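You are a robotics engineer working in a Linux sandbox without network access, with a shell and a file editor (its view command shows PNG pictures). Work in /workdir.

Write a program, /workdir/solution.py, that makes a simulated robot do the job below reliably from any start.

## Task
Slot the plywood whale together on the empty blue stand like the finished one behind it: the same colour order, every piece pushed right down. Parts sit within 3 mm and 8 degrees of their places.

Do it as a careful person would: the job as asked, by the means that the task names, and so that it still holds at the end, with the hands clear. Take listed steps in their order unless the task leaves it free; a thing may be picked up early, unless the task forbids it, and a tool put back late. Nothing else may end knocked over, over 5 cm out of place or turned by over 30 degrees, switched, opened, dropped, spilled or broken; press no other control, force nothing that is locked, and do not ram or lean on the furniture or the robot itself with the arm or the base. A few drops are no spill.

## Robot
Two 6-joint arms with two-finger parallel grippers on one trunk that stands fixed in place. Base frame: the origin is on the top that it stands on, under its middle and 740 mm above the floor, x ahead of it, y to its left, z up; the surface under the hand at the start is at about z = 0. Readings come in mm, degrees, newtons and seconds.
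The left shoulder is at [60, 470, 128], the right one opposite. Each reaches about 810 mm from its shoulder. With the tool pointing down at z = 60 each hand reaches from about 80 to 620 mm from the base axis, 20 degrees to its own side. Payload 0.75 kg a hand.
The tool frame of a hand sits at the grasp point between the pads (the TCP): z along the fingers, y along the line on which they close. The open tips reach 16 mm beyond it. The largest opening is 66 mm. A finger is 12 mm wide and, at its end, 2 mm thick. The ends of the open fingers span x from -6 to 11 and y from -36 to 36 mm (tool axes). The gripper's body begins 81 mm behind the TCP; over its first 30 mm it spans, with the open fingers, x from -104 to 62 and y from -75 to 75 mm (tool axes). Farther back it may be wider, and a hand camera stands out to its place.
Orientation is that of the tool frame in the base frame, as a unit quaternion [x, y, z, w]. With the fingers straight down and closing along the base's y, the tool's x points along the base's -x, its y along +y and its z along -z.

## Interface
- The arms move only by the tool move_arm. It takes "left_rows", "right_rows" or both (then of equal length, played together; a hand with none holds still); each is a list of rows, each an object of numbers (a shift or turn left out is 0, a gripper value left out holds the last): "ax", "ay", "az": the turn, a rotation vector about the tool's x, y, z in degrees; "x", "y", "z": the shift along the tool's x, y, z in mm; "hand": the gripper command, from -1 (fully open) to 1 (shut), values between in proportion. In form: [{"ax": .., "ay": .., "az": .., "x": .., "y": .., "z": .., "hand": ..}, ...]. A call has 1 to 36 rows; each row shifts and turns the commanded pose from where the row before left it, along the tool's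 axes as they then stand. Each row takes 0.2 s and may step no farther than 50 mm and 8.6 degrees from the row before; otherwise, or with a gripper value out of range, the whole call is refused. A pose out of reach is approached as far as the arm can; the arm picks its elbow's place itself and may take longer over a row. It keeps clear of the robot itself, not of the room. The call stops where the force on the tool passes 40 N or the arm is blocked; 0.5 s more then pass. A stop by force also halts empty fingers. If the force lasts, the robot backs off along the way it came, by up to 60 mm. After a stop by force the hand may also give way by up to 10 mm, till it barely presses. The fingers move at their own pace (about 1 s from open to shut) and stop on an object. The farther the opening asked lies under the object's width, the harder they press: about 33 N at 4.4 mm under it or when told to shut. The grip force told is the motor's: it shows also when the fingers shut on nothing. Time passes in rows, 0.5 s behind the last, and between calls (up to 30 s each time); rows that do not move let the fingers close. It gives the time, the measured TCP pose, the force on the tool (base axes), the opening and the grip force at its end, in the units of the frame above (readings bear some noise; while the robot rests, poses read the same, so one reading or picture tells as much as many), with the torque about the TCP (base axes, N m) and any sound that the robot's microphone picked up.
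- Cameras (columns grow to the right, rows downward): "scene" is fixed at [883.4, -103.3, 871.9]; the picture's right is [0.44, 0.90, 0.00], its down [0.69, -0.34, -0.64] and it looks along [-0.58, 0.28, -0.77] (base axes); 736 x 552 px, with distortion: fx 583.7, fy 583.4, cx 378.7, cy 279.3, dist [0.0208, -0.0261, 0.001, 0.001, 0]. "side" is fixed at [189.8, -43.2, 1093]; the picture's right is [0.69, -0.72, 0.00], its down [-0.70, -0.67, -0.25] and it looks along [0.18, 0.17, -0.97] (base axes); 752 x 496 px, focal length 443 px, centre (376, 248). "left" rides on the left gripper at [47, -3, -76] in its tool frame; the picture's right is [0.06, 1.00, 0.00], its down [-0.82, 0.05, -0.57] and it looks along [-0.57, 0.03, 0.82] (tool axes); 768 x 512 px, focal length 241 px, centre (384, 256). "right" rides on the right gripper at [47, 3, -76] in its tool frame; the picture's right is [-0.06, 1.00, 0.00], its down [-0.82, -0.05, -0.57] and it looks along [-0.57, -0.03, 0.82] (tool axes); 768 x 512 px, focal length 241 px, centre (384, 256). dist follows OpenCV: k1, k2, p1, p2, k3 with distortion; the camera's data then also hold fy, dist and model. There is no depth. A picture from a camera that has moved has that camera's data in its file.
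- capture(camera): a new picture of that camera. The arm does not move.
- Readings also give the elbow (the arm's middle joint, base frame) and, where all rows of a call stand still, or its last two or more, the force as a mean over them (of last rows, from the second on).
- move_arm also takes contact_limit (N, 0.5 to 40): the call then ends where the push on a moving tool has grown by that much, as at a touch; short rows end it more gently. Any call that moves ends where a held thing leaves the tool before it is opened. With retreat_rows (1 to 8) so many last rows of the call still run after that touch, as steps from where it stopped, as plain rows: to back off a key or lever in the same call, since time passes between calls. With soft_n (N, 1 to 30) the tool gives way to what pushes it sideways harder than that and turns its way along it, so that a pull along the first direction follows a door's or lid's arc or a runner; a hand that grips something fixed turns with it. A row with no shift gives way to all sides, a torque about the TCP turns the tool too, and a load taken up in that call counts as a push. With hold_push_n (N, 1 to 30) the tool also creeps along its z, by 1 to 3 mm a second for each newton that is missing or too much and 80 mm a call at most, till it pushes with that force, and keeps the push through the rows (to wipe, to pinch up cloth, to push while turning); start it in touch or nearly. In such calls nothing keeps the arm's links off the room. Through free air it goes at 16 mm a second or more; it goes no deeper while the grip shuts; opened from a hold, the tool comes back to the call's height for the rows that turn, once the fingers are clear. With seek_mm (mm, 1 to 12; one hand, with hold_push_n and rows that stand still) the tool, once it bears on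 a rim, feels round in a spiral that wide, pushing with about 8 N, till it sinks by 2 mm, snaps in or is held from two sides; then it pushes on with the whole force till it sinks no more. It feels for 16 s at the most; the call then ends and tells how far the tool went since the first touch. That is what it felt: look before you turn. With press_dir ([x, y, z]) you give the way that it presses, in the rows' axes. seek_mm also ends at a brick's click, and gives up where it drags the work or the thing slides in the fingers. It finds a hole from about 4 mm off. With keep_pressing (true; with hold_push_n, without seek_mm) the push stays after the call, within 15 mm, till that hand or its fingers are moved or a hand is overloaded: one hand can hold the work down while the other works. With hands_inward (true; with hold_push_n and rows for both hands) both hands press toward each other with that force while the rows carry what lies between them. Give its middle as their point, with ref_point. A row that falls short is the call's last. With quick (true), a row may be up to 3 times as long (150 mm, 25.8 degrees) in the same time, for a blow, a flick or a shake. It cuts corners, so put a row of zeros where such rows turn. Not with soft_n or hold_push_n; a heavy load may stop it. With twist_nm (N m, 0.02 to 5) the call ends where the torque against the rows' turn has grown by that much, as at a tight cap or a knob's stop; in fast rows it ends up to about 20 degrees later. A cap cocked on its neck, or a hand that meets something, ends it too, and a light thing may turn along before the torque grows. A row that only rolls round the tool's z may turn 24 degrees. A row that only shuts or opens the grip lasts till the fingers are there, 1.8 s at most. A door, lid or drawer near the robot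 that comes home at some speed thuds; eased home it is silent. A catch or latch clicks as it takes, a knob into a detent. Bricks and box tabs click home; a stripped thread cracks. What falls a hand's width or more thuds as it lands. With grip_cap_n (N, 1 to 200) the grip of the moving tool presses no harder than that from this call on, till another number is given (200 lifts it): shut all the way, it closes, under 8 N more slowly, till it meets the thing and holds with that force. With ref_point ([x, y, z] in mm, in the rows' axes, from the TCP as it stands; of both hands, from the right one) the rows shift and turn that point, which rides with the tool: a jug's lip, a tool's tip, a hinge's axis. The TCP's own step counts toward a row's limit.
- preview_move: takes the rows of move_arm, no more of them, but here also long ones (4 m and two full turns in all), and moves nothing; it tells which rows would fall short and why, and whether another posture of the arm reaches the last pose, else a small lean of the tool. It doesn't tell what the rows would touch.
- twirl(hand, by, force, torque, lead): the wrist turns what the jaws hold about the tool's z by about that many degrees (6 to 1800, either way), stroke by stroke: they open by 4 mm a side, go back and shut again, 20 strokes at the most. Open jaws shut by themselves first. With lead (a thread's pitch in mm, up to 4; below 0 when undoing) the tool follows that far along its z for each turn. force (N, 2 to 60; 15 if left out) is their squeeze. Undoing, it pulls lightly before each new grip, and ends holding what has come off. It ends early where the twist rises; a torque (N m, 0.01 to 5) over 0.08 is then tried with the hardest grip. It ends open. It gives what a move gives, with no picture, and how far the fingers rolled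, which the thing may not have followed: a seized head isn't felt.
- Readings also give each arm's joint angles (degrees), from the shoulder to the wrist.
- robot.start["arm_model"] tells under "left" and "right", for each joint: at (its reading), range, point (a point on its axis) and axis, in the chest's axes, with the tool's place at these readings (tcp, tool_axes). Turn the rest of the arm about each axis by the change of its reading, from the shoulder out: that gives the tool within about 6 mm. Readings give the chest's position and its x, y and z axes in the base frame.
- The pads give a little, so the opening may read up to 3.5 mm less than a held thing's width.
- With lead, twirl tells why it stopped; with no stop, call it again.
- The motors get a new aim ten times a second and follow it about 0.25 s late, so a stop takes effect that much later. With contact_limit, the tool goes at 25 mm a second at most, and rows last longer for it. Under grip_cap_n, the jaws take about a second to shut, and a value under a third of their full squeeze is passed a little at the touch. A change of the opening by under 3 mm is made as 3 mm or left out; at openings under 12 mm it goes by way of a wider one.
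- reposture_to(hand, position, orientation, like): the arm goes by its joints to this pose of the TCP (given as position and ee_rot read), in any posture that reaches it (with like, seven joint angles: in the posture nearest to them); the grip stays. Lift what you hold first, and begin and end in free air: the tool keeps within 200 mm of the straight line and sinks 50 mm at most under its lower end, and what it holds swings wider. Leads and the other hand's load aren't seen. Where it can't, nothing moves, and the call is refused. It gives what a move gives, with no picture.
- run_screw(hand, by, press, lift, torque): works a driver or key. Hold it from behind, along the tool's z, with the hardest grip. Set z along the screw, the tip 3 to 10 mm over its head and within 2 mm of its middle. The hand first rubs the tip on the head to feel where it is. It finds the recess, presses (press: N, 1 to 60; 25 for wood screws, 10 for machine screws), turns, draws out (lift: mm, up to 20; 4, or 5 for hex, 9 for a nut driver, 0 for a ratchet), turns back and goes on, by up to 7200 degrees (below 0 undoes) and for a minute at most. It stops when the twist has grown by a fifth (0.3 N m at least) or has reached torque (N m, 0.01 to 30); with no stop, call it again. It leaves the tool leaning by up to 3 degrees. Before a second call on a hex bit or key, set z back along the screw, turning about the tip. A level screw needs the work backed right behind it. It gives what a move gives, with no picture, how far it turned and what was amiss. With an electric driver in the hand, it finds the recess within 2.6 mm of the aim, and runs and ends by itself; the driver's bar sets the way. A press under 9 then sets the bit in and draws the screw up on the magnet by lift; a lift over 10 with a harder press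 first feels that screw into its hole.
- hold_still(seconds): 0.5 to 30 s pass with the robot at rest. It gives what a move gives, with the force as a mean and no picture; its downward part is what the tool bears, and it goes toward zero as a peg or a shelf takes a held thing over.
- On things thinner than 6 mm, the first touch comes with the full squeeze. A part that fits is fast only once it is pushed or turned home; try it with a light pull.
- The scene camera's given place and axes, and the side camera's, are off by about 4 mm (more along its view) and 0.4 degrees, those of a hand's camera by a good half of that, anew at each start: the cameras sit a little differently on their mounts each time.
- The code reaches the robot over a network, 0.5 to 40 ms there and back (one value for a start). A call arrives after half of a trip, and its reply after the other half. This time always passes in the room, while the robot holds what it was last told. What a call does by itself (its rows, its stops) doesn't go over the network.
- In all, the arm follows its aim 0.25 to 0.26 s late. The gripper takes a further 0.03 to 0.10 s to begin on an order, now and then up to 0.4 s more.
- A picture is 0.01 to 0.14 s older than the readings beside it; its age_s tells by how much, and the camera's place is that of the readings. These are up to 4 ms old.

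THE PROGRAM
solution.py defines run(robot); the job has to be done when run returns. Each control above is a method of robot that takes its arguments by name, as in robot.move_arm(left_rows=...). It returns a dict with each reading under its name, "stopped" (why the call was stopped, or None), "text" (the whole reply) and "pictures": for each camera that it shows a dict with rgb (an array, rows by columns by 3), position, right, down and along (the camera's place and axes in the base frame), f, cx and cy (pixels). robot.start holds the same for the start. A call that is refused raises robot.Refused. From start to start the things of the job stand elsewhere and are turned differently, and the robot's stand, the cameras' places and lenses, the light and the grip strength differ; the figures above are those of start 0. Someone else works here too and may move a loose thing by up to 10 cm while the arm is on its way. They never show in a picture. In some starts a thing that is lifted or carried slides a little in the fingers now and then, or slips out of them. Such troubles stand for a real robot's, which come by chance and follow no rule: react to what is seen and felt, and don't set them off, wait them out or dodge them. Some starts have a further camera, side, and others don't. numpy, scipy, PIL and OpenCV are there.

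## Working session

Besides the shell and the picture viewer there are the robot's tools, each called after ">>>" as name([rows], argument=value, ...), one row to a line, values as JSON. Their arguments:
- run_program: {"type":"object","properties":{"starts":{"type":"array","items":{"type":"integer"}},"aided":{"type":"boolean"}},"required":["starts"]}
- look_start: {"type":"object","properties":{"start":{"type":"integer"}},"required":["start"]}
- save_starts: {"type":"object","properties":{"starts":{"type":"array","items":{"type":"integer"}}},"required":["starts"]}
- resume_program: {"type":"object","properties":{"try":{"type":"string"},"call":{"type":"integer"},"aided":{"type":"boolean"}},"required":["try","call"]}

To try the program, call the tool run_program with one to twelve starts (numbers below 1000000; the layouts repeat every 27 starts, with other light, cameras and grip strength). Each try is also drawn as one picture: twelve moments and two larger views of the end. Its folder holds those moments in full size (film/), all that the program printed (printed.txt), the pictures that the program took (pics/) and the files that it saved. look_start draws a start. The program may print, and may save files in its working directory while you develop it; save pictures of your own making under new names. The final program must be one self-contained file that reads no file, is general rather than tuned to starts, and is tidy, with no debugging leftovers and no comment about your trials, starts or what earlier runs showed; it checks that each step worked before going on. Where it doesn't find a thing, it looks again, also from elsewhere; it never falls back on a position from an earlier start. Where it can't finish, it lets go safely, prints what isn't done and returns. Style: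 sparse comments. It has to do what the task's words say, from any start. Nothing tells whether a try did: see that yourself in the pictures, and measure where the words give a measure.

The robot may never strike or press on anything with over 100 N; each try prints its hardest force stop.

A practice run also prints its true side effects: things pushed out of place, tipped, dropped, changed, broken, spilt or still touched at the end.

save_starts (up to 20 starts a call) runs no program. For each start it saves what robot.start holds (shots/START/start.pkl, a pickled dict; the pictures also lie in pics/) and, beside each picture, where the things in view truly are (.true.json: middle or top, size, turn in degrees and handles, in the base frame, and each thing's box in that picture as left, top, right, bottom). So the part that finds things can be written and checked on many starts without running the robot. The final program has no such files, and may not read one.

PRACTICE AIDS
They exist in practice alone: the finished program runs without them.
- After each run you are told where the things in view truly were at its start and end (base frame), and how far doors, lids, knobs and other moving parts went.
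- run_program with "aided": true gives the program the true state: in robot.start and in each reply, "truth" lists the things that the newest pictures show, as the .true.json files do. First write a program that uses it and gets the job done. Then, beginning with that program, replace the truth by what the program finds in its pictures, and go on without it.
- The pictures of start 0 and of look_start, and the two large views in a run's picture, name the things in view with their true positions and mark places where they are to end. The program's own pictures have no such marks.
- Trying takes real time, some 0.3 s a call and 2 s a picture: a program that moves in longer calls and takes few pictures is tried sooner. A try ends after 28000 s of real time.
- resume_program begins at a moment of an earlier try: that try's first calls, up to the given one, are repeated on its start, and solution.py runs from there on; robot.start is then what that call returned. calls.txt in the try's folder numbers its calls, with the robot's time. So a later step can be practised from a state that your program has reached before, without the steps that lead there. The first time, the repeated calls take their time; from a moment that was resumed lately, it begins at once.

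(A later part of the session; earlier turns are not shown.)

```bash
cd /workdir; cat src/e_arm.py src/f_plan.py
```

```text
# ---------------------------------------------------------------- arms

JOINT_LOW = np.array([-170, -95, 24, -168, 16, -168.0])
JOINT_HIGH = np.array([170, 66, 165, 168, 120, 168.0])
UPPER_ARM, FOREARM, HAND = np.array([60, 0, 300.0]), 300.0, 199.7
PAD = np.array([5.0, 0, 7.0])
WIDE, EMPTY = 66.0, 2.0
# along the tool's z: a finger's back and front, and how far its outside stands from the gap
FINGER = np.array([(-70, -21, 21, 28), (-55, -29, 30, 28), (-40, -25, 28, 26), (-20, -15, 18, 18), (0, -6, 14, 9), (16, 0, 11, 2)], float)
PALM = np.array([(x, y, -96, 20) for x in (-16, 6) for y in np.linspace(-60, 60, 7)]
                + [(x, y, z, 19) for x in (-103, -82, -60) for y in (-10, 10) for z in (-105, -126)]
                + [(52, y, -84, 14) for y in (-12, 12)] + [(36, 0, -100, 20)] + [(0, 0, z, 42) for z in (-135, -170, -205)], float)


def spin(axis, degrees):
    """Rotation matrices about y (1) or z (2) for an array of angles."""
    c, s = np.cos(np.radians(degrees)), np.sin(np.radians(degrees))
    R = np.zeros(np.shape(degrees) + (3, 3))
    i, j = (axis + 1) % 3, (axis + 2) % 3
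    R[..., axis, axis], R[..., i, i], R[..., j, j], R[..., i, j], R[..., j, i] = 1, c, c, -s, s
    return R


def hand_balls(gap):
    """Balls (centre and radius, tool frame) that fill the hand."""
    balls = []
    for z in (14, 9, 4, -2, -8, -15, -22, -30, -39, -49, -60, -72):
        back, front, out = (np.interp(z, FINGER[:, 0], FINGER[:, k]) for k in (1, 2, 3))
        inner = (16 - z) * 0.12
        r = max((out - inner) / 2, 1.5)
        count = int(np.ceil((front - back - 2 * r) / max(r, 4))) + 1
        balls += [(x, s * (gap / 2 + out - r), z, r) for x in np.linspace(back + r, front - r, count) for s in (-1, 1)]
    return np.vstack([balls, PALM])


class Chain(Thing):
    """An arm's tool frame on its base. Joints: waist, shoulder, elbow, forearm roll, wrist pitch, wrist roll."""

    def __init__(self, shoulder):
        super().__init__("arm", Thing("shoulder", pose=shift(*shoulder)))
        self.sign, self.q, self.offsets = -np.sign(shoulder[1]), np.zeros(6), np.zeros(6)
        self.known = (None, None)

    def world(self):
        key = self.q.tobytes() + self.offsets.tobytes() + self.parent.pose.tobytes()
        if key != self.known[0]:
            self.known = (key, self.tool(self.q))
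        return self.known[1]

    def nudge(self, move):
        self.offsets = self.offsets + move

    def lever(self):
        return self.jacobian(self.q)

    def links(self, q):
        """The axis of each joint, a point on it, and the tool's frame."""
        q, base = q + self.offsets, self.parent.pose
        waist = base[:3, :3] @ spin(2, self.sign * q[..., 0])
        upper = waist @ spin(1, q[..., 1])
        fore = upper @ spin(1, q[..., 2])
        wrist = fore @ spin(2, self.sign * q[..., 3]) @ spin(1, q[..., 4])
        elbow = base[:3, 3] + upper @ UPPER_ARM
        centre = elbow + fore[..., 2] * FOREARM
        T = np.zeros(q.shape[:-1] + (4, 4))
        T[..., :3, :3], T[..., :3, 3], T[..., 3, 3] = wrist @ spin(2, self.sign * q[..., 5]), centre + wrist[..., 2] * HAND, 1
        axes = [self.sign * waist[..., 2], upper[..., 1], upper[..., 1], self.sign * fore[..., 2], wrist[..., 1], self.sign * wrist[..., 2]]
        shoulder = np.broadcast_to(base[:3, 3], elbow.shape)
        return np.stack(axes, -2), np.stack([shoulder, shoulder, elbow, centre, centre, centre], -2), T

    def tool(self, q):
        return self.links(q)[2]

    def joints(self, T):
        """The joints for tool frames, with nan beyond reach."""
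        T = inv(self.parent.pose) @ T
        w = T[..., :3, 3] - T[..., :3, 2] * HAND
        d, upper = np.linalg.norm(w, axis=-1), np.linalg.norm(UPPER_ARM)
        crook = np.arctan2(UPPER_ARM[0], UPPER_ARM[2])
        with np.errstate(invalid="ignore"):
            elbow = np.degrees(np.arccos((d * d - upper ** 2 - FOREARM ** 2) / (2 * upper * FOREARM)) + crook)
            lift = np.degrees(np.arccos(w[..., 2] / d) - np.arccos((d * d + upper ** 2 - FOREARM ** 2) / (2 * d * upper)) - crook)
        waist = np.degrees(np.arctan2(w[..., 1], w[..., 0]))
        R = np.swapaxes(spin(2, waist) @ spin(1, lift + elbow), -1, -2) @ T[..., :3, :3]
        roll, pitch, twist = np.degrees([np.arctan2(R[..., 1, 2], R[..., 0, 2]), np.arccos(R[..., 2, 2].clip(-1, 1)),
                                         np.arctan2(R[..., 2, 1], -R[..., 2, 0])])
        return np.stack([self.sign * waist, lift, elbow, self.sign * roll, pitch, self.sign * twist], -1) - self.offsets

    def weight(self, q):
        """The torque (N m) that the arm's weight puts on each joint."""
        axes, points, T = self.links(q)
        shoulder, elbow, wrist = (points[..., k:k + 1, :] for k in (1, 2, 3))
        loads = [(7.8, 0.3 * shoulder + 0.7 * elbow, 2), (7.2, 0.45 * elbow + 0.55 * wrist, 4),
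                 (8.8, (T @ [-15, 0, -115, 1])[..., None, :3], 6)]
        return sum((np.cross(at - points, [0, 0, -newtons / 1000]) * axes).sum(-1) * (np.arange(6) < borne_by)
                   for newtons, at, borne_by in loads)

    def jacobian(self, q):
        """The tool's shift (mm) and turn (degrees) in its own axes for a degree of each joint."""
        axes, points, T = self.links(q)
        return np.hstack([np.radians(np.cross(axes, T[:3, 3] - points)) @ T[:3, :3], axes @ T[:3, :3]]).T

    def balls(self, q, hand):
        """Centres and radii of balls that fill the arm and the given hand."""
        _, points, T = self.links(q)
        shoulder, elbow, wrist = points[..., 1:2, :], points[..., 2:3, :], points[..., 3:4, :]
        t = np.linspace(0, 0.86, 7)[:, None]
        centres = [shoulder + (elbow - shoulder) * (t[4:] + 0.1), elbow + (wrist - elbow) * t,
                   hand[:, :3] @ np.swapaxes(T[..., :3, :3], -1, -2) + T[..., None, :3, 3]]
        return np.concatenate(centres, -2), np.r_[[70] * 3, 55, 48, [42] * 5, hand[:, 3]]


def joint_room(q):
    """Degrees to the nearest joint limit; negative beyond it."""
    return np.nan_to_num(np.minimum(q - JOINT_LOW, JOINT_HIGH - q), nan=-99).min(-1)


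def fixtures(chains):
    """Balls that fill the mast and the arms' bases."""
    balls = [(0, 0, 15, 55), (0, 0, 60, 44)] + [(-0.31 * (z - 70), 0, z, 27) for z in range(100, 900, 30)]
    for chain in chains:
        x, y, _ = chain.parent.pose[:3, 3]
        balls += [(x, y, 45, 74), (x, y, 115, 62), (x - 135, y, 20, 68)]
        balls += [(x + 88 * np.cos(a), y + 88 * np.sin(a), 5, 22) for a in np.radians(range(0, 360, 20))]
    return np.array(balls, float)


class Room:
    """What an arm has to keep away from."""

    def __init__(self, things, balls, floor, walls):
        self.solids = [(t.shape, inv(t.world() @ t.shape.place)) for t in things]
        self.balls, self.floor, self.walls = balls, floor, walls

    def clearance(self, centres, radii, far=60.0):
        """The least gap in each posture, up to far."""
        shape = centres.shape[:-1]
        points, radii = centres.reshape(-1, 3), np.broadcast_to(radii, shape).ravel()
        gap = np.minimum(np.min([points[:, 2] - self.floor, points[:, 0] - self.walls[0], self.walls[1] - points[:, 0]], axis=0) - radii, far)
        low = np.flatnonzero(points[:, 2] - radii < 420)
        for solid, back in self.solids:
            p = apply(back, points[low])
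            near = np.maximum(np.maximum(solid.low - p[:, :2], p[:, :2] - solid.high).max(1), abs(p[:, 2]) - solid.half) - radii[low] < gap[low]
            k = low[near]
            gap[k] = np.minimum(gap[k], solid.distance(apply(solid.place, p[near])) - radii[k])
        for part in np.array_split(np.arange(len(points)), len(points) // 4000 + 1):
            p = points[part]
            reach = self.balls[:, 3:] + radii.max() + far
            balls = self.balls[((self.balls[:, :3] > p.min(0) - reach) & (self.balls[:, :3] < p.max(0) + reach)).all(1)]
            if len(balls):
                gap[part] = np.minimum(gap[part], (cdist(p, balls[:, :3]) - balls[:, 3]).min(1) - radii[part])
        return gap.reshape(shape).min(-1)


def densify(chain, way, mm, degrees):
    """Points along straight joint moves, no farther apart than this at the tool."""
    out = [way[0]]
    for a, b in zip(way, way[1:]):
        T = chain.tool(np.linspace(a, b, 9))
        length = np.linalg.norm(np.diff(T[:, :3, 3], axis=0), axis=1).max() * 8
        angle = Rotation.from_matrix(np.swapaxes(T[:-1, :3, :3], 1, 2) @ T[1:, :3, :3]).magnitude().max() * 8
        count = int(max(length / mm, np.degrees(angle) / degrees, abs(b - a).max() / degrees / 1.3)) + 1
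        out += list(np.linspace(a, b, count + 1)[1:])
    return np.array(out)


def find_way(chain, hand, room, start, goal, margin, rng):
    """Joint waypoints that keep the margin, which may taper to what the two ends have."""
    def gaps(q):
        return room.clearance(*chain.balls(q, hand), far=margin + 1)

    ends = np.array([start, goal])
    end_gaps, end_points = gaps(ends), chain.tool(ends)[:, :3, 3]
    weights = np.array([1, 1, 1, 0.5, 0.5, 0.35])

    def free(a, b):
        q = densify(chain, [a, b], 12, 4)
        away = cdist(chain.tool(q)[:, :3, 3], end_points) + 2 * cdist(q * weights, ends * weights)
        need = np.minimum(margin, (end_gaps - 2 + 0.12 * away).min(1))
        return all((gaps(q[k::4]) >= need[k::4]).all() for k in (2, 0, 1, 3) if k < len(q))

    if free(start, goal):
        return [start, goal]
    trees = [[[start]], [[goal]]]
    for count in range(700):
        own, other = trees[count % 2], trees[1 - count % 2]
        branch = own[rng.integers(len(own))]
        T = chain.tool(branch[-1])
        if count < 120 or rng.random() < 0.5:
            q = chain.joints(shift(*rng.normal((0, 0, 70), 45)) @ T @ shift(z=-rng.uniform(0, 70)))
        else:
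            q = branch[-1] + rng.normal(0, 20, 6) / weights
        if rng.random() < 0.4:
            q = q + (ends[1 - count % 2] - q) * rng.uniform(0, 0.6, 6)
        if joint_room(q) < 0 or gaps(q) < margin or not free(branch[-1], q):
            continue
        own.append(branch + [q])
        for twig in sorted(other, key=lambda w: np.linalg.norm((w[-1] - q) * weights) + 15 * len(w))[:3]:
            if free(q, twig[-1]):
                way = own[-1] + twig[::-1]
                way = way[::-1] if count % 2 else way
                for k in range(len(way) - 2, 0, -1):
                    if free(way[k - 1], way[k + 1]):
                        del way[k]
                return way
    return None


class Stuck(Exception):
    """A step that didn't work."""


class NotNow(Stuck):
    """A step for which there is no way as things stand."""


def reading(state, name):
    return frame(state[name + "_position"], Rotation.from_quat(state[name + "_ee_rot"]).as_matrix())


class Arm:
    """Moves one arm. Its aim is set off from the wanted joints by their sag and friction."""
    SAG = np.array([0, 0.13, 0.12, 0.5, 0.35, 0])
    FRICTION, FRICTION_BY_LOAD = np.array([0.12, 0.22, 0.25, 0.18, 0.17, 0.2]), np.array([0, 0.075, 0.05, 0, 0, 0])
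    PLAY = np.array([0.3, 0.3, 0.3, 0.1, 0.1, 0.1])

    def __init__(self, name, robot, belief):
        self.name, self.robot, self.belief, start = name, robot, belief, robot.start
        shoulder = np.round(np.add(start["chest position"], start["arm_model"][name]["point"][1]))
        self.told, self.chain = Chain(shoulder), Chain(shoulder)
        self.hand = Thing(name + " hand", self.chain)
        self.camera = Thing(name, self.hand, inv(reading(start, name)) @ camera_pose(start["pictures"][name]))
        belief.loosen(self.chain.parent, (4, 4, 2, 0.5, 0.5, 0.5))
        belief.loosen(self.chain, (0.8, 0.8, 1, 2.2, 2, 2))
        belief.loosen(self.camera, (1.8, 1.8, 2.2, 0.2, 0.2, 0.2))
        self.other, self.load, self.friction = None, None, self.FRICTION.copy()
        self.doubt = np.tile(np.diag([0.0, 0.01]), (6, 1, 1))
        self.read(start)
        self.guess_aim()

    def read(self, state):
        self.q = self.chain.q = self.told.joints(reading(state, self.name))
        self.gap = state[self.name + "_finger_gap"]

    def guess_aim(self):
        self.aim = self.q - self.SAG * self.told.weight(self.q)
        self.doubt[:, 0, 0] += 0.2

    def pose(self):
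        return self.hand.world()

    def bulk(self):
        """Balls that fill the hand and its load, in the tool's frame."""
        if self.load is None:
            return hand_balls(self.gap)
        return np.vstack([hand_balls(self.gap), self.load.shape.balls(self.load.pose)])

    def balls(self, q=None, hand=None):
        return np.column_stack(self.chain.balls(self.q if q is None else q, self.bulk() if hand is None else hand))

    def send(self, rows):
        for first in range(0, len(rows), 36):
            try:
                state = self.robot.move_arm(**{self.name + "_rows": rows[first:first + 36]})
            except self.robot.Refused as refusal:
                self.guess_aim()
                raise Stuck(str(refusal)) from refusal
            self.read(state)
            self.other.read(state)
            self.belief.put(self.hand, self.chain, np.eye(4), self.PLAY)
            self.belief.loosen(self.other.hand, self.PLAY / 4)
            if state["stopped"]:
                self.guess_aim()
                raise Stuck(f"the {self.name} arm was stopped: {state['stopped']}")
        for arm in (self, self.other):
            if arm.load is not None and arm.gap < EMPTY:
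                raise Stuck(f"the {arm.load.name} slipped out of the {arm.name} hand")

    def follow(self, path, free=True):
        """Goes through the joint positions, one to a row, then eases off so that the joints don't creep."""
        start = self.q
        way = np.clip(np.diff(np.vstack([start, path]), axis=0) * len(path) / 0.08, -1, 1)
        load = self.told.weight(path)
        rests = path - self.SAG * load
        aims = rests + way * (self.friction + self.FRICTION_BY_LOAD * abs(load))
        T = self.told.tool(densify(self.told, np.vstack([self.aim, aims, aims[-1], aims[-1], rests[-1]]), 45, 8))
        self.aim = rests[-1]
        self.send([dict(zip(("x", "y", "z", "ax", "ay", "az"), to_vec(inv(a) @ b).tolist())) for a, b in zip(T, T[1:])])
        self.doubt += np.diag([1, 0.04]) * (0.002 + (0.003 * np.linalg.norm(path[-1] - start)) ** 2)
        if free:
            self.learn(path[-1] - self.q, way[-1])

    def learn(self, miss, way):
        """Shares what each joint missed by between a wrong aim and its friction."""
        slopes = np.c_[np.ones(6), way] * (abs(way) > 0.9)[:, None]
        shared = (self.doubt @ slopes[..., None])[..., 0]
        gain = shared / ((slopes * shared).sum(1, keepdims=True) + 0.15 ** 2)
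        self.doubt -= gain[:, :, None] * shared[:, None]
        miss = miss.clip(-1, 1)
        self.aim = self.aim - gain[:, 0] * miss
        self.friction = np.clip(self.friction + gain[:, 1] * miss, self.FRICTION - 0.2, self.FRICTION + 0.35)

    def travel(self, way):
        path = densify(self.chain, way, 3, 0.6)
        done, picks = 0, []
        for _ in path:
            done += min(int(min(done + 3, len(path) - done) ** 0.65), 10)
            if done >= len(path) - 1:
                break
            picks.append(done)
        self.follow(path[picks + [-1]])

    def line(self, goal, pace=6.0, free=True):
        start = self.pose()
        move = to_vec(inv(start) @ goal)
        count = int(max(np.linalg.norm(move[:3]), 3 * np.linalg.norm(move[3:])) / pace) + 1
        shares = np.r_[np.arange(1, count), count - 0.35, count] / count
        path = self.chain.joints(np.array([start @ from_vec(move * share) for share in shares]))
        if joint_room(path).min() < -3:
            raise Stuck(f"the {self.name} arm can't reach")
        self.follow(path, free)

    def settle(self, goal, spots, within, tries=4):
        """Corrects till these spots of the tool's frame are near where the goal has them; height counts less."""
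        for _ in range(tries):
            miss = (apply(self.pose(), spots) - apply(goal, spots)) * [1, 1, 0.4]
            if np.linalg.norm(miss, axis=-1).max() < within:
                return
            self.line(goal)

    def relax(self):
        self.follow(self.q[None], free=False)

    def grip(self, gap):
        self.send([{"hand": float(np.clip(1 - gap / 33, -1, 1))}])

    def open_to(self, gap):
        if abs(self.gap - gap) > 3:
            self.grip(gap)


# ---------------------------------------------------------------- grasps and postures

Grasp = namedtuple("Grasp", "price frame width")
BACK_OFF = shift(z=-36)


def opening(width):
    return min(width + 16, WIDE)


def pinch(spot, tilt):
    """The tool's frame on a plate's faces: pads at the spot, leaning by tilt, the camera on the side of x."""
    return shift(spot[0], 0, spot[1]) @ turn("y", 180 + tilt) @ turn("z", 180) @ shift(*-PAD)


def piece_grasps(shape):
    """Pinches near the top of a piece."""
    spots, grasps = shape.inner_points(1.0, 3), []
    for tilt, off_middle in itertools.product(range(-30, 91, 10), (1, 0)):
        s, c = np.sin(np.radians(tilt)), np.cos(np.radians(tilt))
        pad = spots[:, None] + np.array([(8, -4.5), (8, 4.5), (0, -6), (0, 6), (-11, 0)]) @ [[-s, -c], [c, -s]]
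        depth, side = shape.outside(pad), pad[:, :4, 0] * np.sign(tilt + 1)
        cost = ((depth[:, :4] + 1).clip(0).sum(1) + 0.3 * abs(depth[:, 4] - 2) + 0.1 * abs(spots[:, 0]) - 0.12 * spots[:, 1]
                + 3 * off_middle * (8 - side.min(1)).clip(0))
        spot = spots[cost.argmin()]
        price = ((tilt - 35) / 30) ** 2 + abs(spot[0]) / 15
        grasps += [Grasp(price, turn("z", flip) @ pinch(spot, tilt), PLY) for flip in (0, 180)]
    return grasps


def body_grasps():
    """Pinches on the teeth between the body's slots."""
    grasps = []
    for (x, *_, near), (beyond, _, far, _) in zip(SLOTS[:6], SLOTS[1:7]):
        spot = (x + beyond) / 2, (near + far) / 2 - 12
        for tilt, flip in itertools.product(range(-60, 61, 10), (0, 180)):
            price = ((tilt - 10) / 25) ** 2 + ((spot[0] - 5) / 35) ** 2
            grasps.append(Grasp(price, shift(spot[0]) @ turn("z", flip) @ pinch((0, spot[1]), tilt), PLY))
    return grasps


def rim_grasps(shape):
    """Pinches from all sides, for a plate that isn't upright."""
    grasps, every = [], int(shape.radius / 4.5)
    for point, normal in zip(shape.rim[::every], shape.rim_normal[::every]):
        if shape.outside(point - 11 * normal) < -7 and shape.outside(point + 20 * normal) > 15:
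            x, z = point - 11 * normal
            lean = np.degrees(np.arctan2(*normal))
            grasps += [Grasp(8, shift(x, 0, z) @ turn("y", lean + tilt) @ turn("z", flip) @ pinch((0, 0), 0), PLY)
                       for tilt in (-35, 0, 35) for flip in (0, 180)]
    return grasps


def edge_grasps(x, z, width):
    """Grasps by the fingertips across a plate that lies on one face."""
    return [Grasp(8 + abs(tilt) / 8, shift(x, 0, z) @ turn("x", side + tilt) @ turn("z", roll) @ shift(-5.5, 0, -13.8 - abs(tilt) / 11), width)
            for side in (90, -90) for roll in (90, -90) for tilt in (0, -15, 15, -32, 32, -48, 48)]


def strain(arm, poses, gap, room, least):
    """A cost for going through the poses with fingers this wide; inf where it can't."""
    q = arm.chain.joints(np.array(poses))
    slack = joint_room(q).min()
    if slack < least:
        return np.inf
    clear = room.clearance(*arm.chain.balls(q, hand_balls(gap)), far=8).min()
    return np.inf if clear < least else (max(0, 16 - slack) / 8) ** 2 + ((8 - clear) / 4) ** 2


def pick_strain(arm, pose, grasp, room):
    T = pose @ grasp.frame
    return grasp.price / 2 + strain(arm, [T, T @ BACK_OFF, shift(z=60) @ T], opening(grasp.width), room, 2.5 if grasp.width == PLY else -1)


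def hands_apart(held, wanted):
    """The least gap between the two hands of a handover."""
    a, b = hand_balls(opening(held.width)), hand_balls(opening(wanted.width))
    return (cdist(apply(held.frame, a[:, :3]), apply(wanted.frame, b[:, :3])) - a[:, 3:] - b[:, 3]).min()


def meeting_place(giver, held, taker, wanted, room, rng):
    """A pose of the part in the air at which both arms can hold it; None if there is none."""
    count = 3000
    T = np.tile(np.eye(4), (count, 1, 1))
    lean = rng.normal(0, (0, 25, 18), (count, 3)) + rng.uniform(-180, 180, (count, 1)) * [1, 0, 0]
    lean[:, 1:] *= 1 if held.width == PLY else 3
    T[:, :3, :3] = Rotation.from_euler("ZYX", lean, degrees=True).as_matrix()
    T[:, :3, 3] = rng.uniform((130, -90, 250), (400, 90, 380), (count, 3)) - T[:, :3, :3] @ held.frame[:3, 3]
    q = [arm.chain.joints(T @ grasp.frame @ move) for arm, grasp in ((giver, held), (taker, wanted)) for move in (np.eye(4), BACK_OFF)]
    slack = np.min([joint_room(each) for each in q], axis=0)
    cost = -np.minimum(slack, 25) + 0.15 * np.linalg.norm(lean[:, 1:], axis=1) + 0.03 * (abs(q[0][:, 3:]) + abs(q[2][:, 3:])).sum(1)
    for k in [k for k in np.argsort(cost) if slack[k] > 4][:25]:
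        one, other = giver.balls(q[0][k], PALM), taker.balls(q[2][k], PALM)
        links = len(one) - len(PALM)
        gaps = cdist(one[:, :3], other[:, :3]) - one[:, 3:] - other[:, 3]
        if min(gaps[:links].min(), gaps[:, :links].min()) > 25 and min(room.clearance(b[:, :3], b[:, 3]) for b in (one, other)) > 45:
            return T[k]
    return None


def viewpoints(arm, points, rng, count, distances, heights):
    """Joints and camera frames from which the arm's camera has one of the points in front of its fingers."""
    around = np.c_[rng.uniform(-180, 180, count), 90 + rng.uniform(*heights, count), 180 + rng.normal(0, 25, count)]
    T = np.tile(np.eye(4), (count, 1, 1))
    T[:, :3, :3] = Rotation.from_euler("ZYZ", around, degrees=True).as_matrix()
    T[:, :3, 3] = rng.choice(np.atleast_2d(points), count) - T[:, :3, 2] * rng.uniform(*distances, (count, 1))
    T[:, :3, :3] = T[:, :3, :3] @ spin(1, rng.uniform(4, 34, count))
    T = T @ shift(*-arm.camera.pose[:3, 3])
    q = arm.chain.joints(T)
    good = joint_room(q) > 3
    return q[good], T[good] @ arm.camera.pose
```

```bash
cd /workdir; cat src/g_cell.py src/h_survey.py
```

```text
# ---------------------------------------------------------------- moving and looking

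PARKED = np.array([5, -35, 115, 0, 80, 0.0])
EFFORT = np.array([1, 1, 1, 0.5, 0.5, 0.35])
UNKNOWN_HEIGHT, WALLS = 155.0, (-200.0, 600.0)
# how far a thing may lie from where it is believed to be (mm and degrees, along and about its axes)
ON_TABLE = np.array([1, 1, 0, 0, 0, 0.4])
IN_GROOVE = np.array([1.0, 0.3, 0.2, 1.0, 0.7, 0.6])
IN_HAND = np.array([1.5, 0.2, 1.5, 0.6, 3.0, 0.6])
BY_EDGES = np.array([2, 0.5, 1.5, 2, 6, 3])
IN_SLOT = np.array([0.3, 0.3, 2.0, 0.8, 0.8, 1.0])
IN_STAND = np.array([0.3, 0.2, 0.2, 1.0, 0.15, 0.2])
FALLEN = np.array([4, 4, 4, 8, 5, 8])
FLAT = np.array([3, 0.3, 3, 0.5, 4, 0.5])


class Cell:
    """The arms, the cameras, and the things whose places are known."""

    def __init__(self, robot):
        self.robot, self.belief, self.rng = robot, Belief(), np.random.default_rng(0)
        self.arms = [Arm(name, robot, self.belief) for name in ("left", "right")]
        self.arms[1].other, self.arms[0].other = self.arms
        self.fixtures = fixtures([arm.told for arm in self.arms])
        self.balance = {name: table_balance(picture["rgb"]) for name, picture in robot.start["pictures"].items()}
        self.fixed = [Thing(name, pose=camera_pose(robot.start["pictures"][name])) for name in ("scene", "side") if name in self.balance]
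        for camera in self.fixed:
            self.belief.loosen(camera, (4, 4, 7, 0.4, 0.4, 0.4))
        self.holders, self.scene, self.walls, self.lost_at = [], [], WALLS, None

    def missing(self, things):
        return [t for t in things if t not in self.scene]

    def holder(self, thing):
        return next((arm for arm in self.arms if thing.rides_on(arm.hand)), None)

    def group(self, *roots):
        return [t for t in self.scene if any(t.rides_on(root) for root in roots)]

    def roots(self):
        return [t for t in self.scene if t.parent is None]

    def room(self, arm=None, but=None, balls=(), floor=None):
        """What is in an arm's way; without an arm, what is in the way of both."""
        things = [t for t in self.scene if t is not but and self.holder(t) is None]
        balls = [self.fixtures, *balls] + ([] if arm is None else [arm.other.balls()])
        if floor is None:
            floor = UNKNOWN_HEIGHT if self.missing(self.holders) else 0.0
        return Room(things, np.vstack(balls), floor, self.walls)

    def table_top(self):
        """The outline of the things that stand on the table, within which there is surely table."""
        corners = [apply(t.world(), t.shape.in_space(t.shape.poly)) for t in self.roots()] + [self.fixtures[self.fixtures[:, 2] < 10, :3]]
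        return cv2.convexHull(np.vstack(corners)[:, :2].astype(np.float32))

    def go(self, arm, q, margin=22):
        """Travels through free air; parks the other arm if it is empty and in the way."""
        if joint_room(q) < -3:
            raise Stuck(f"the {arm.name} arm can't reach")
        for _ in range(2):
            room = self.room(arm)
            if room.clearance(*arm.chain.balls(q, arm.bulk())) > 1:
                way = find_way(arm.chain, arm.bulk(), room, arm.q, q, margin, self.rng)
                if way is not None:
                    return arm.travel(way)
            if q is not PARKED and arm.other.load is None:
                self.park(arm.other)
            margin *= 0.6
        raise Stuck(f"no way for the {arm.name} arm")

    def park(self, arm):
        if abs(arm.q - PARKED).max() > 5:
            self.go(arm, PARKED)

    def capture(self, camera):
        picture = self.robot.capture(camera=camera.name)["pictures"][camera.name]
        balls = np.vstack([self.fixtures] + [arm.balls(hand=hand_balls(arm.gap)) for arm in self.arms])
        return View(picture, camera, balls, self.balance[camera.name])

    def match(self, views, subjects):
        coarse = [view for view in views if subjects and self.belief.spread(view.camera)[3:].max() > 0.8]
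        return Fit(self.belief, views, self.group(*subjects), self.scene, coarse)

    def slack(self, thing):
        """How loosely a thing lies once it is found anew, and about which frame."""
        arm = self.holder(thing)
        if arm is not None:
            return IN_HAND if arm.gap < 2 * PLY else BY_EDGES, inv(thing.pose) @ shift(*PAD)
        return (FALLEN, shift(*thing.shape.middle)) if thing.shape.upright else (4 * ON_TABLE, np.eye(4))

    def shifted(self, views, thing):
        """The pose nearby, on the table or between the fingers, at which the thing covers its colours better, if any."""
        group, middle = self.group(thing), apply(thing.world(), thing.shape.middle)
        if self.holder(thing) is None:
            plane, reach, degrees, pitch = shift(*middle[:2]), (125, 125), 45, 4
        else:
            plane, reach, degrees, pitch = frame(middle, thing.world()[:3, :3]) @ turn("x", 90), (50, 50), 75, 2
        hunt = Hunt(views, [t for t in self.scene if t not in group])
        score, move = hunt.sweep(group, plane, reach, degrees, pitch)
        better = score > max(hunt.sweep(group, plane, (0, 0), 0, pitch)[0] + 0.12, 0.2)
        return [thing.pose @ inv(thing.world()) @ move @ thing.world()] if better else []

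    def try_poses(self, views, thing, poses, others=()):
        """Fits from each pose, a plate also upside down. Gives the best support, the belief before and after, and the fit."""
        before, results = self.belief.remember(), []
        for pose in poses + [pose @ thing.shape.upside_down for pose in poses if thing.shape.upright]:
            self.belief.put(thing, thing.parent, pose, np.zeros(6))
            self.belief.loosen(thing, *self.slack(thing))
            start, fit = self.belief.remember(), self.match(views, [*others, thing])
            share, count = fit.support(*self.group(thing))
            results.append((share * (count > 25), start, self.belief.remember(), fit))
            self.belief.recall(before)
        return max(results, key=lambda result: result[0])

    def look(self, cameras, *subjects):
        """Corrects the belief by new pictures. What doesn't lie on its edges is sought nearby; what is gone is forgotten."""
        views = [self.capture(camera) for camera in cameras]
        before = self.belief.remember()
        fit = self.match(views, subjects)
        for subject in subjects:
            share, count = fit.support(*self.group(subject))
            if count < 25 or share > 0.72:
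                continue
            after, others = self.belief.remember(), [s for s in subjects if s is not subject and s in self.scene]
            self.belief.recall(before)
            self.match(views, others)
            elsewhere = self.shifted(views, subject)
            self.belief.recall(before)
            anew, *outcome = self.try_poses(views, subject, elsewhere + [subject.pose], others)
            if anew > max(share + 0.12, 0.55):
                before, after, fit = outcome
            self.belief.recall(after)
            if max(share, anew) < 0.55 and self.holder(subject) is None and self.gone(views, subject):
                self.forget(subject)
                self.belief.recall(before)
                fit = self.match(views, others)
        return views, fit

    def gone(self, views, thing):
        """Whether the pictures show the bare table in the thing's place."""
        bare = np.concatenate([view.showing(thing, self.scene, "table") for view in views])
        return len(bare) > 12 and bare.mean() > 0.5

    def forget(self, thing):
        self.scene, self.lost_at = [t for t in self.scene if not t.rides_on(thing)], thing.world()[:2, 3]

    def blind_eye(self, arm, pose, balls=()):
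        """What the arm's camera would see at this pose, past its open fingers and other balls."""
        hand = hand_balls(WIDE)
        hand[:, :3] = apply(pose @ inv(arm.camera.pose), hand[:, :3])
        return Eye(self.robot.start["pictures"][arm.name], Thing("eye", pose=pose), np.vstack([hand, *balls]))

    def free_viewpoints(self, arm, points, distances):
        q, cameras = viewpoints(arm, points, self.rng, 1500, distances, (30, 85))
        free = np.flatnonzero(self.room(arm).clearance(*arm.chain.balls(q[:250], hand_balls(WIDE))) > 45)[:80]
        return q[free], cameras[free]


# ---------------------------------------------------------------- finding the things

class Part(Thing):
    """A part of the whale. It has seats on its host, and gates: the spans of height over them in which it may catch."""

    def __init__(self, name, shape, colour, host, pinches, across):
        super().__init__(name, shape=shape, colour=colour)
        self.host, self.pinches, self.seats, self.gates, self.feet = host, pinches, [], [], np.zeros((1, 3))
        self.rims, self.edges = rim_grasps(shape), [grasp for place in across for grasp in edge_grasps(*place)]

    def assign(self, slot, depth):
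        self.seats = [in_slot(slot, depth) @ turn("z", flip) for flip in (0, 180)]
        entry = max(slot[2:]) - slot[1] + depth
        self.gates = [(entry, entry - 7), (depth, min(slot[2:]) - slot[1] - 8)]
        self.feet = np.array([(0, 0, 0), (0, 0, depth)])

    @property
    def entry(self):
        return self.gates[0][0]

    def nearest_seat(self):
        return max(self.seats, key=lambda seat: (self.host.world() @ seat)[:3, 0] @ self.world()[:3, 0])

    def offset(self):
        return to_vec(inv(self.host.world() @ self.nearest_seat()) @ self.world())

    def meshed(self):
        return len(self.seats) and (abs(self.offset()) < [12, 12, self.entry + 3, 20, 20, 20]).all()

    def caught(self):
        """Whether it is deep enough in its slot to stand by itself."""
        return self.meshed() and self.offset()[2] < self.gates[-1][1] + 3

    def seated(self):
        return self.parent is self.host and (abs(self.offset() + [0, 0, 1, 0, 0, 0]) < [2.5, 2.5, 3.2, 6, 6, 6]).all()


class Table(Cell):
    """Finds the kit and reads the finished model."""
    SPOTS = np.mgrid[-250:551:80, -480:481:80, 40:41].reshape(3, -1).T

    def __init__(self, robot):
        super().__init__(robot)
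        self.stand, self.model = Thing("stand", shape=STAND, colour="blue"), Thing("model", shape=STAND, colour="blue")
        self.rail = Thing("rail", shape=RAIL, colour="wood")
        self.blocks = [Thing("block", shape=BLOCK, colour="wood") for _ in range(2)]
        self.body = Part("body", BODY, "teal", self.stand, body_grasps(), [((a + b) / 2, 26, b - a) for a, b in TABS])
        self.body.gates, self.body.feet = [(TAB_DEPTH, TAB_DEPTH - 8)], np.array([(sum(tab) / 2, 0, 0) for tab in TABS])
        self.belief.put(self.body, self.rail, IN_RAIL, IN_GROOVE)
        self.spout = Part("spout", PIECES[0], "white", self.body, piece_grasps(PIECES[0]), [(0, 12, 30), (0, 28, 30)])
        self.tail = Part("tail", PIECES[-1], "teal", self.body, piece_grasps(PIECES[-1]), [(0, 10, 34), (0, 22, 34)])
        self.ribs = [Part(colour + " rib", shape, colour, self.body, piece_grasps(shape), [(0, z * height, width) for z in (0.36, 0.5)])
                     for shape, (colour, (width, height)) in zip(PIECES[1:], RIB_SIZES.items())]
        self.spout.assign(SLOTS[0], DEPTHS[0])
        self.tail.assign(SLOTS[-1], DEPTHS[-1])
        self.parts = [self.body, *self.ribs, self.spout, self.tail]
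        back = Thing("model's body", self.model, ON_STAND, BODY, "teal")
        self.model_parts = [back] + [Thing("model's piece", back, in_slot(slot, depth), shape, colour) for slot, depth, shape, colour
                                     in zip(SLOTS, DEPTHS, PIECES, ["white"] + ["rib"] * 6 + ["teal"])]
        self.holders, self.colour_votes = [self.stand, self.rail, *self.blocks, self.model], np.zeros((6, 6))
        for thing in self.holders + self.parts:
            self.belief.span(thing)

    def riders(self, root):
        """What would go along with a holder; a block's pieces are sought one by one."""
        return [] if root in self.blocks else [t for t in self.parts + self.model_parts if t.rides_on(root)]

    def accept(self, view, group, parent, pose, give):
        """Takes the first of the group to be at this pose if the picture's edges bear that out."""
        before, scene, thing = self.belief.remember(), self.scene, group[0]
        self.belief.put(thing, parent, pose, give)
        self.scene = scene + group
        if thing in self.blocks:
            for part in self.missing(self.parts[1:]):
                self.find_part(view, part, self.free_grooves(thing))
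            group = self.group(thing)
        share, count = Fit(self.belief, [view], group, self.scene).support(*group)
        if share < 0.6 or count < 12 or (group == [thing] and thing in self.blocks and self.missing(self.parts[1:])):
            self.belief.recall(before)
            self.scene = scene
        return thing in self.scene

    def find_holder(self, view, root):
        hunt, group, root.pose = Hunt([view], self.scene), [root] + self.riders(root), shift(150, 0)
        for sweep in (((470, 600), 180 if len(group) > 1 else 90, 7), ((16, 16), 8, 2)):
            score, move = hunt.sweep(group, root.pose, *sweep)
            root.pose = move @ root.pose
        if score > (0.7 if group == [self.stand] else 0.3) and self.accept(view, group, None, root.pose, 7 * ON_TABLE):
            if root is self.model:
                self.walls = WALLS if root.pose[0, 3] > 200 else (WALLS[0], np.inf)
            if group == [self.stand]:
                self.body.seats = []

    def free_grooves(self, *blocks):
        """Places for a piece; also just beyond a block's end, as the block may be placed a groove off."""
        places = []
        for block in (block for block in blocks if block in self.scene):
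            taken = np.array([t.pose[0, 3] for t in self.scene if t.parent is block])
            places += [(block, shift(x) @ ACROSS_BLOCK) for x in GROOVE_PITCH * np.arange(-2.5, 3)
                       if (abs(abs(taken - x) / GROOVE_PITCH - 2) < 1.5).all()]
        return places

    def centre(self, block):
        """Moves a block under its pieces."""
        pieces = [t for t in self.scene if t.parent is block]
        x = max((piece.pose[0, 3] for piece in pieces), key=abs)
        over = GROOVE_PITCH * round((x - np.clip(x, -LAST_GROOVE, LAST_GROOVE)) / GROOVE_PITCH)
        block.pose = block.pose @ shift(over)
        for piece in pieces:
            piece.pose = shift(-over) @ piece.pose

    def find_part(self, view, part, places):
        hunt, options = Hunt([view], self.scene), []
        for parent, pose in places:
            if parent in self.scene:
                ghost = Thing("ghost", parent, pose, part.shape, part.colour)
                options.append((hunt.sweep([ghost], ghost.world(), (9, 9), 0, 3)[0], parent, pose))
        for score, parent, pose in sorted(options, key=lambda option: -option[0])[:2]:
            if score > 0.15 and self.accept(view, [part], parent, pose, IN_GROOVE * [3, 3, 1, 1, 1, 2]):
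                if parent in self.blocks:
                    self.centre(parent)
                return

    def find_fallen(self, views, part):
        """Seeks a part that may lie anywhere. Gives the spots that want another look."""
        def shows(view, spot):
            px, clear = view.project(spot)
            return clear and sample(view.like(part.colour, 3), px) > 0.3

        spots = Hunt(views, self.scene).patches(part, (200, 0) if self.lost_at is None else self.lost_at)[:2]
        for spot in spots:
            witnesses = [view for view in views if shows(view, spot)][-4:]
            if views[-1] not in witnesses or len(witnesses) < 2 + (len(views) < 6):
                continue
            poses = Hunt(witnesses, self.scene).tumble(part, spot)
            part.parent, self.scene = None, self.scene + [part]
            share, _, fitted, _ = self.try_poses(witnesses, part, poses[:4])
            if share > 0.6:
                self.belief.recall(fitted)
                self.let_lie(part)
                return []
            self.scene = self.scene[:-1]
        return list(spots[:1])

    def let_lie(self, part):
        """A part that is nearly flat on the table is quite flat on it."""
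        middle, about = apply(part.pose, part.shape.middle), shift(*part.shape.middle)
        if apply(part.pose, part.shape.in_space(part.shape.poly))[:, 2].max() < 2 * PLY:
            flat = turn("z", heading(part.pose)) @ turn("x", 90 * np.sign(part.pose[2, 1]))
            self.belief.put(part, None, shift(*middle[:2], PLY / 2) @ flat @ inv(about), FLAT, about)
        else:
            self.belief.loosen(part, FALLEN / 3, about)

    def read_colours(self, view):
        ribs = self.model_parts[2:8]
        for votes, rib in zip(self.colour_votes, ribs):
            like = np.array([view.showing(rib, self.scene, colour) for colour in RIB_SIZES])
            votes += like.sum(1) / (like.shape[1] + 4)
        slots, colours = linear_sum_assignment(-self.colour_votes)
        rivals = self.colour_votes.copy()
        rivals[slots, colours] = 0
        if (self.colour_votes[slots, colours] - rivals.max(1)).min() > 0.2:
            for slot, colour in zip(slots, colours):
                self.ribs[colour].assign(SLOTS[slot + 1], DEPTHS[colour + 1])
                ribs[slot].colour = self.ribs[colour].colour

    def read_slots(self, view):
        """The stand's longer slot takes the tab under the head."""
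        spots = [[(x + dx, dy, STAND_TOP) for dx in (-2, 0, 2) for dy in (-1, 0, 1)] for x in (-70, 70, -52, 52, -88, 88)]
        points = apply(self.stand.world(), spots)
        px, clear = view.project(points)
        if clear.all() and np.isinf(view.first_hits(points.reshape(-1, 3), [t for t in self.scene if t is not self.stand])).all():
            light = sample(view.rgb, px).mean((1, 2))
            one, other, *middles = light[:4] / light[[4, 5, 4, 5]]
            if max(*middles, min(one, other)) < 0.7 and max(one, other) > 0.85:
                self.body.seats = [turn("z", 0 if one < other else 180) @ ON_STAND]

    def identify(self, view):
        for root in self.missing(self.holders):
            self.find_holder(view, root)
        for part in self.missing(self.parts):
            places = [(self.rail, IN_RAIL @ turn("z", flip)) for flip in (0, 180)] if part is self.body else self.free_grooves(*self.blocks)
            self.find_part(view, part, places + [(part.host, seat) for seat in part.seats[:1]])
        if self.model in self.scene and not self.ribs[0].seats:
            self.read_colours(view)
        if self.stand in self.scene and not self.body.seats:
            self.read_slots(view)

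    def questions(self, *parts):
        """Spots at which there is still something to find out about the holders and these parts."""
        near = self.SPOTS if self.lost_at is None else self.SPOTS[np.linalg.norm(self.SPOTS[:, :2] - self.lost_at, axis=1) < 220]
        if self.missing(self.holders):
            return near
        spots = []
        if self.missing(parts):
            spots += [apply(block.world() @ groove, (0, 0, 50)) for block, groove in self.free_grooves(*self.blocks)]
            spots += list(near[::1 if self.lost_at is not None else 11])
        if not self.ribs[0].seats:
            spots += [apply(self.model.world(), (0, 0, 100))]
        if not self.body.seats:
            spots += [apply(self.stand.world(), (x, 0, STAND_TOP)) for x in (-88, 88)]
        return np.array(spots)

    def survey(self, *parts, first=()):
        """Looks, from one place after another, till all is found and read."""
        cameras, views, clues = [*first, *self.fixed], [], []
        for _ in range(12):
            if not cameras:
                cameras = [self.next_view(np.array(clues) if clues and len(views) % 4 else self.questions(*parts), views)]
            camera = cameras.pop(0)
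            views += self.look([camera], *self.roots())[0]
            self.identify(views[-1])
            views[-1].camera = Thing("earlier", pose=camera.world())
            if not self.missing(self.holders) and (self.lost_at is not None or len(views) > 5):
                clues = [spot for part in self.missing(parts) for spot in self.find_fallen(views, part)]
            views[-1].maps = {}
            if not len(self.questions(*parts)):
                return
        missing, self.lost_at = ", ".join(t.name for t in self.missing([*self.holders, *parts])), None
        raise NotNow("can't find the " + missing if missing else "can't read the model's colours or the stand's slots")

    def find_kit(self):
        """If something stays missing, another thing may have been taken for it: then all is sought afresh."""
        first = []
        for _ in range(2):
            try:
                return self.survey(*self.parts, first=first)
            except Stuck as trouble:
                print(trouble)
                self.scene, first = [], [arm.camera for arm in self.arms]
        self.survey(*self.parts, first=first)

    def next_view(self, spots, earlier):
        """Brings a free hand to where it sees the spots that were seen least."""
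        def near(eye):
            clear = eye.project(spots)[1] & (len(spots) > 2 or eye.first_hits(spots, self.scene).min(0, initial=1) > 0.97)
            return clear * np.minimum(350 / np.linalg.norm(spots - eye.camera.pose[:3, 3], axis=1), 1) ** 2

        need, options = np.prod([1 - 0.8 * near(view) for view in earlier], axis=0), []
        for arm in self.arms:
            eye = self.blind_eye(arm, np.eye(4))
            for q, eye.camera.pose in zip(*self.free_viewpoints(arm, spots, (230, 450))):
                fresh = min([np.linalg.norm(view.camera.pose[:3, 3] - eye.camera.pose[:3, 3]) for view in earlier] + [250]) / 250
                options.append((fresh * (need @ near(eye)) / need.sum() / (1 + np.linalg.norm((q - arm.q) * EFFORT) / 300), arm, q))
        options = [option for option in options if option[1].load is None]
        if not options:
            raise Stuck("no place to look from")
        _, arm, q = max(options, key=lambda option: option[0])
        arm.open_to(WIDE)
        self.go(arm, q, 40)
        return arm.camera

    def calibrate(self, arm):
        """Looks at the things from the postures in which the hand's true place is least known."""
        def doubt(q):
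            arm.chain.q = q
            spread = self.belief.spread(arm.hand, self.stand)
            arm.chain.q = arm.q
            return np.log(spread ** 2 @ [1, 1, 1, 4, 4, 4]) - np.linalg.norm((q - arm.q) * EFFORT) / 200

        block = min(self.blocks, key=lambda b: np.linalg.norm(b.pose[:3, 3] - arm.chain.parent.pose[:3, 3]))
        arm.open_to(WIDE)
        for target in (self.stand, block, self.body, block, self.stand):
            postures = self.free_viewpoints(arm, apply(target.world(), target.shape.middle), (210, 300))[0]
            if len(postures):
                self.go(arm, max(postures, key=doubt), 40)
                self.look([arm.camera], *self.roots())
                if len(self.questions()):
                    self.survey()
```

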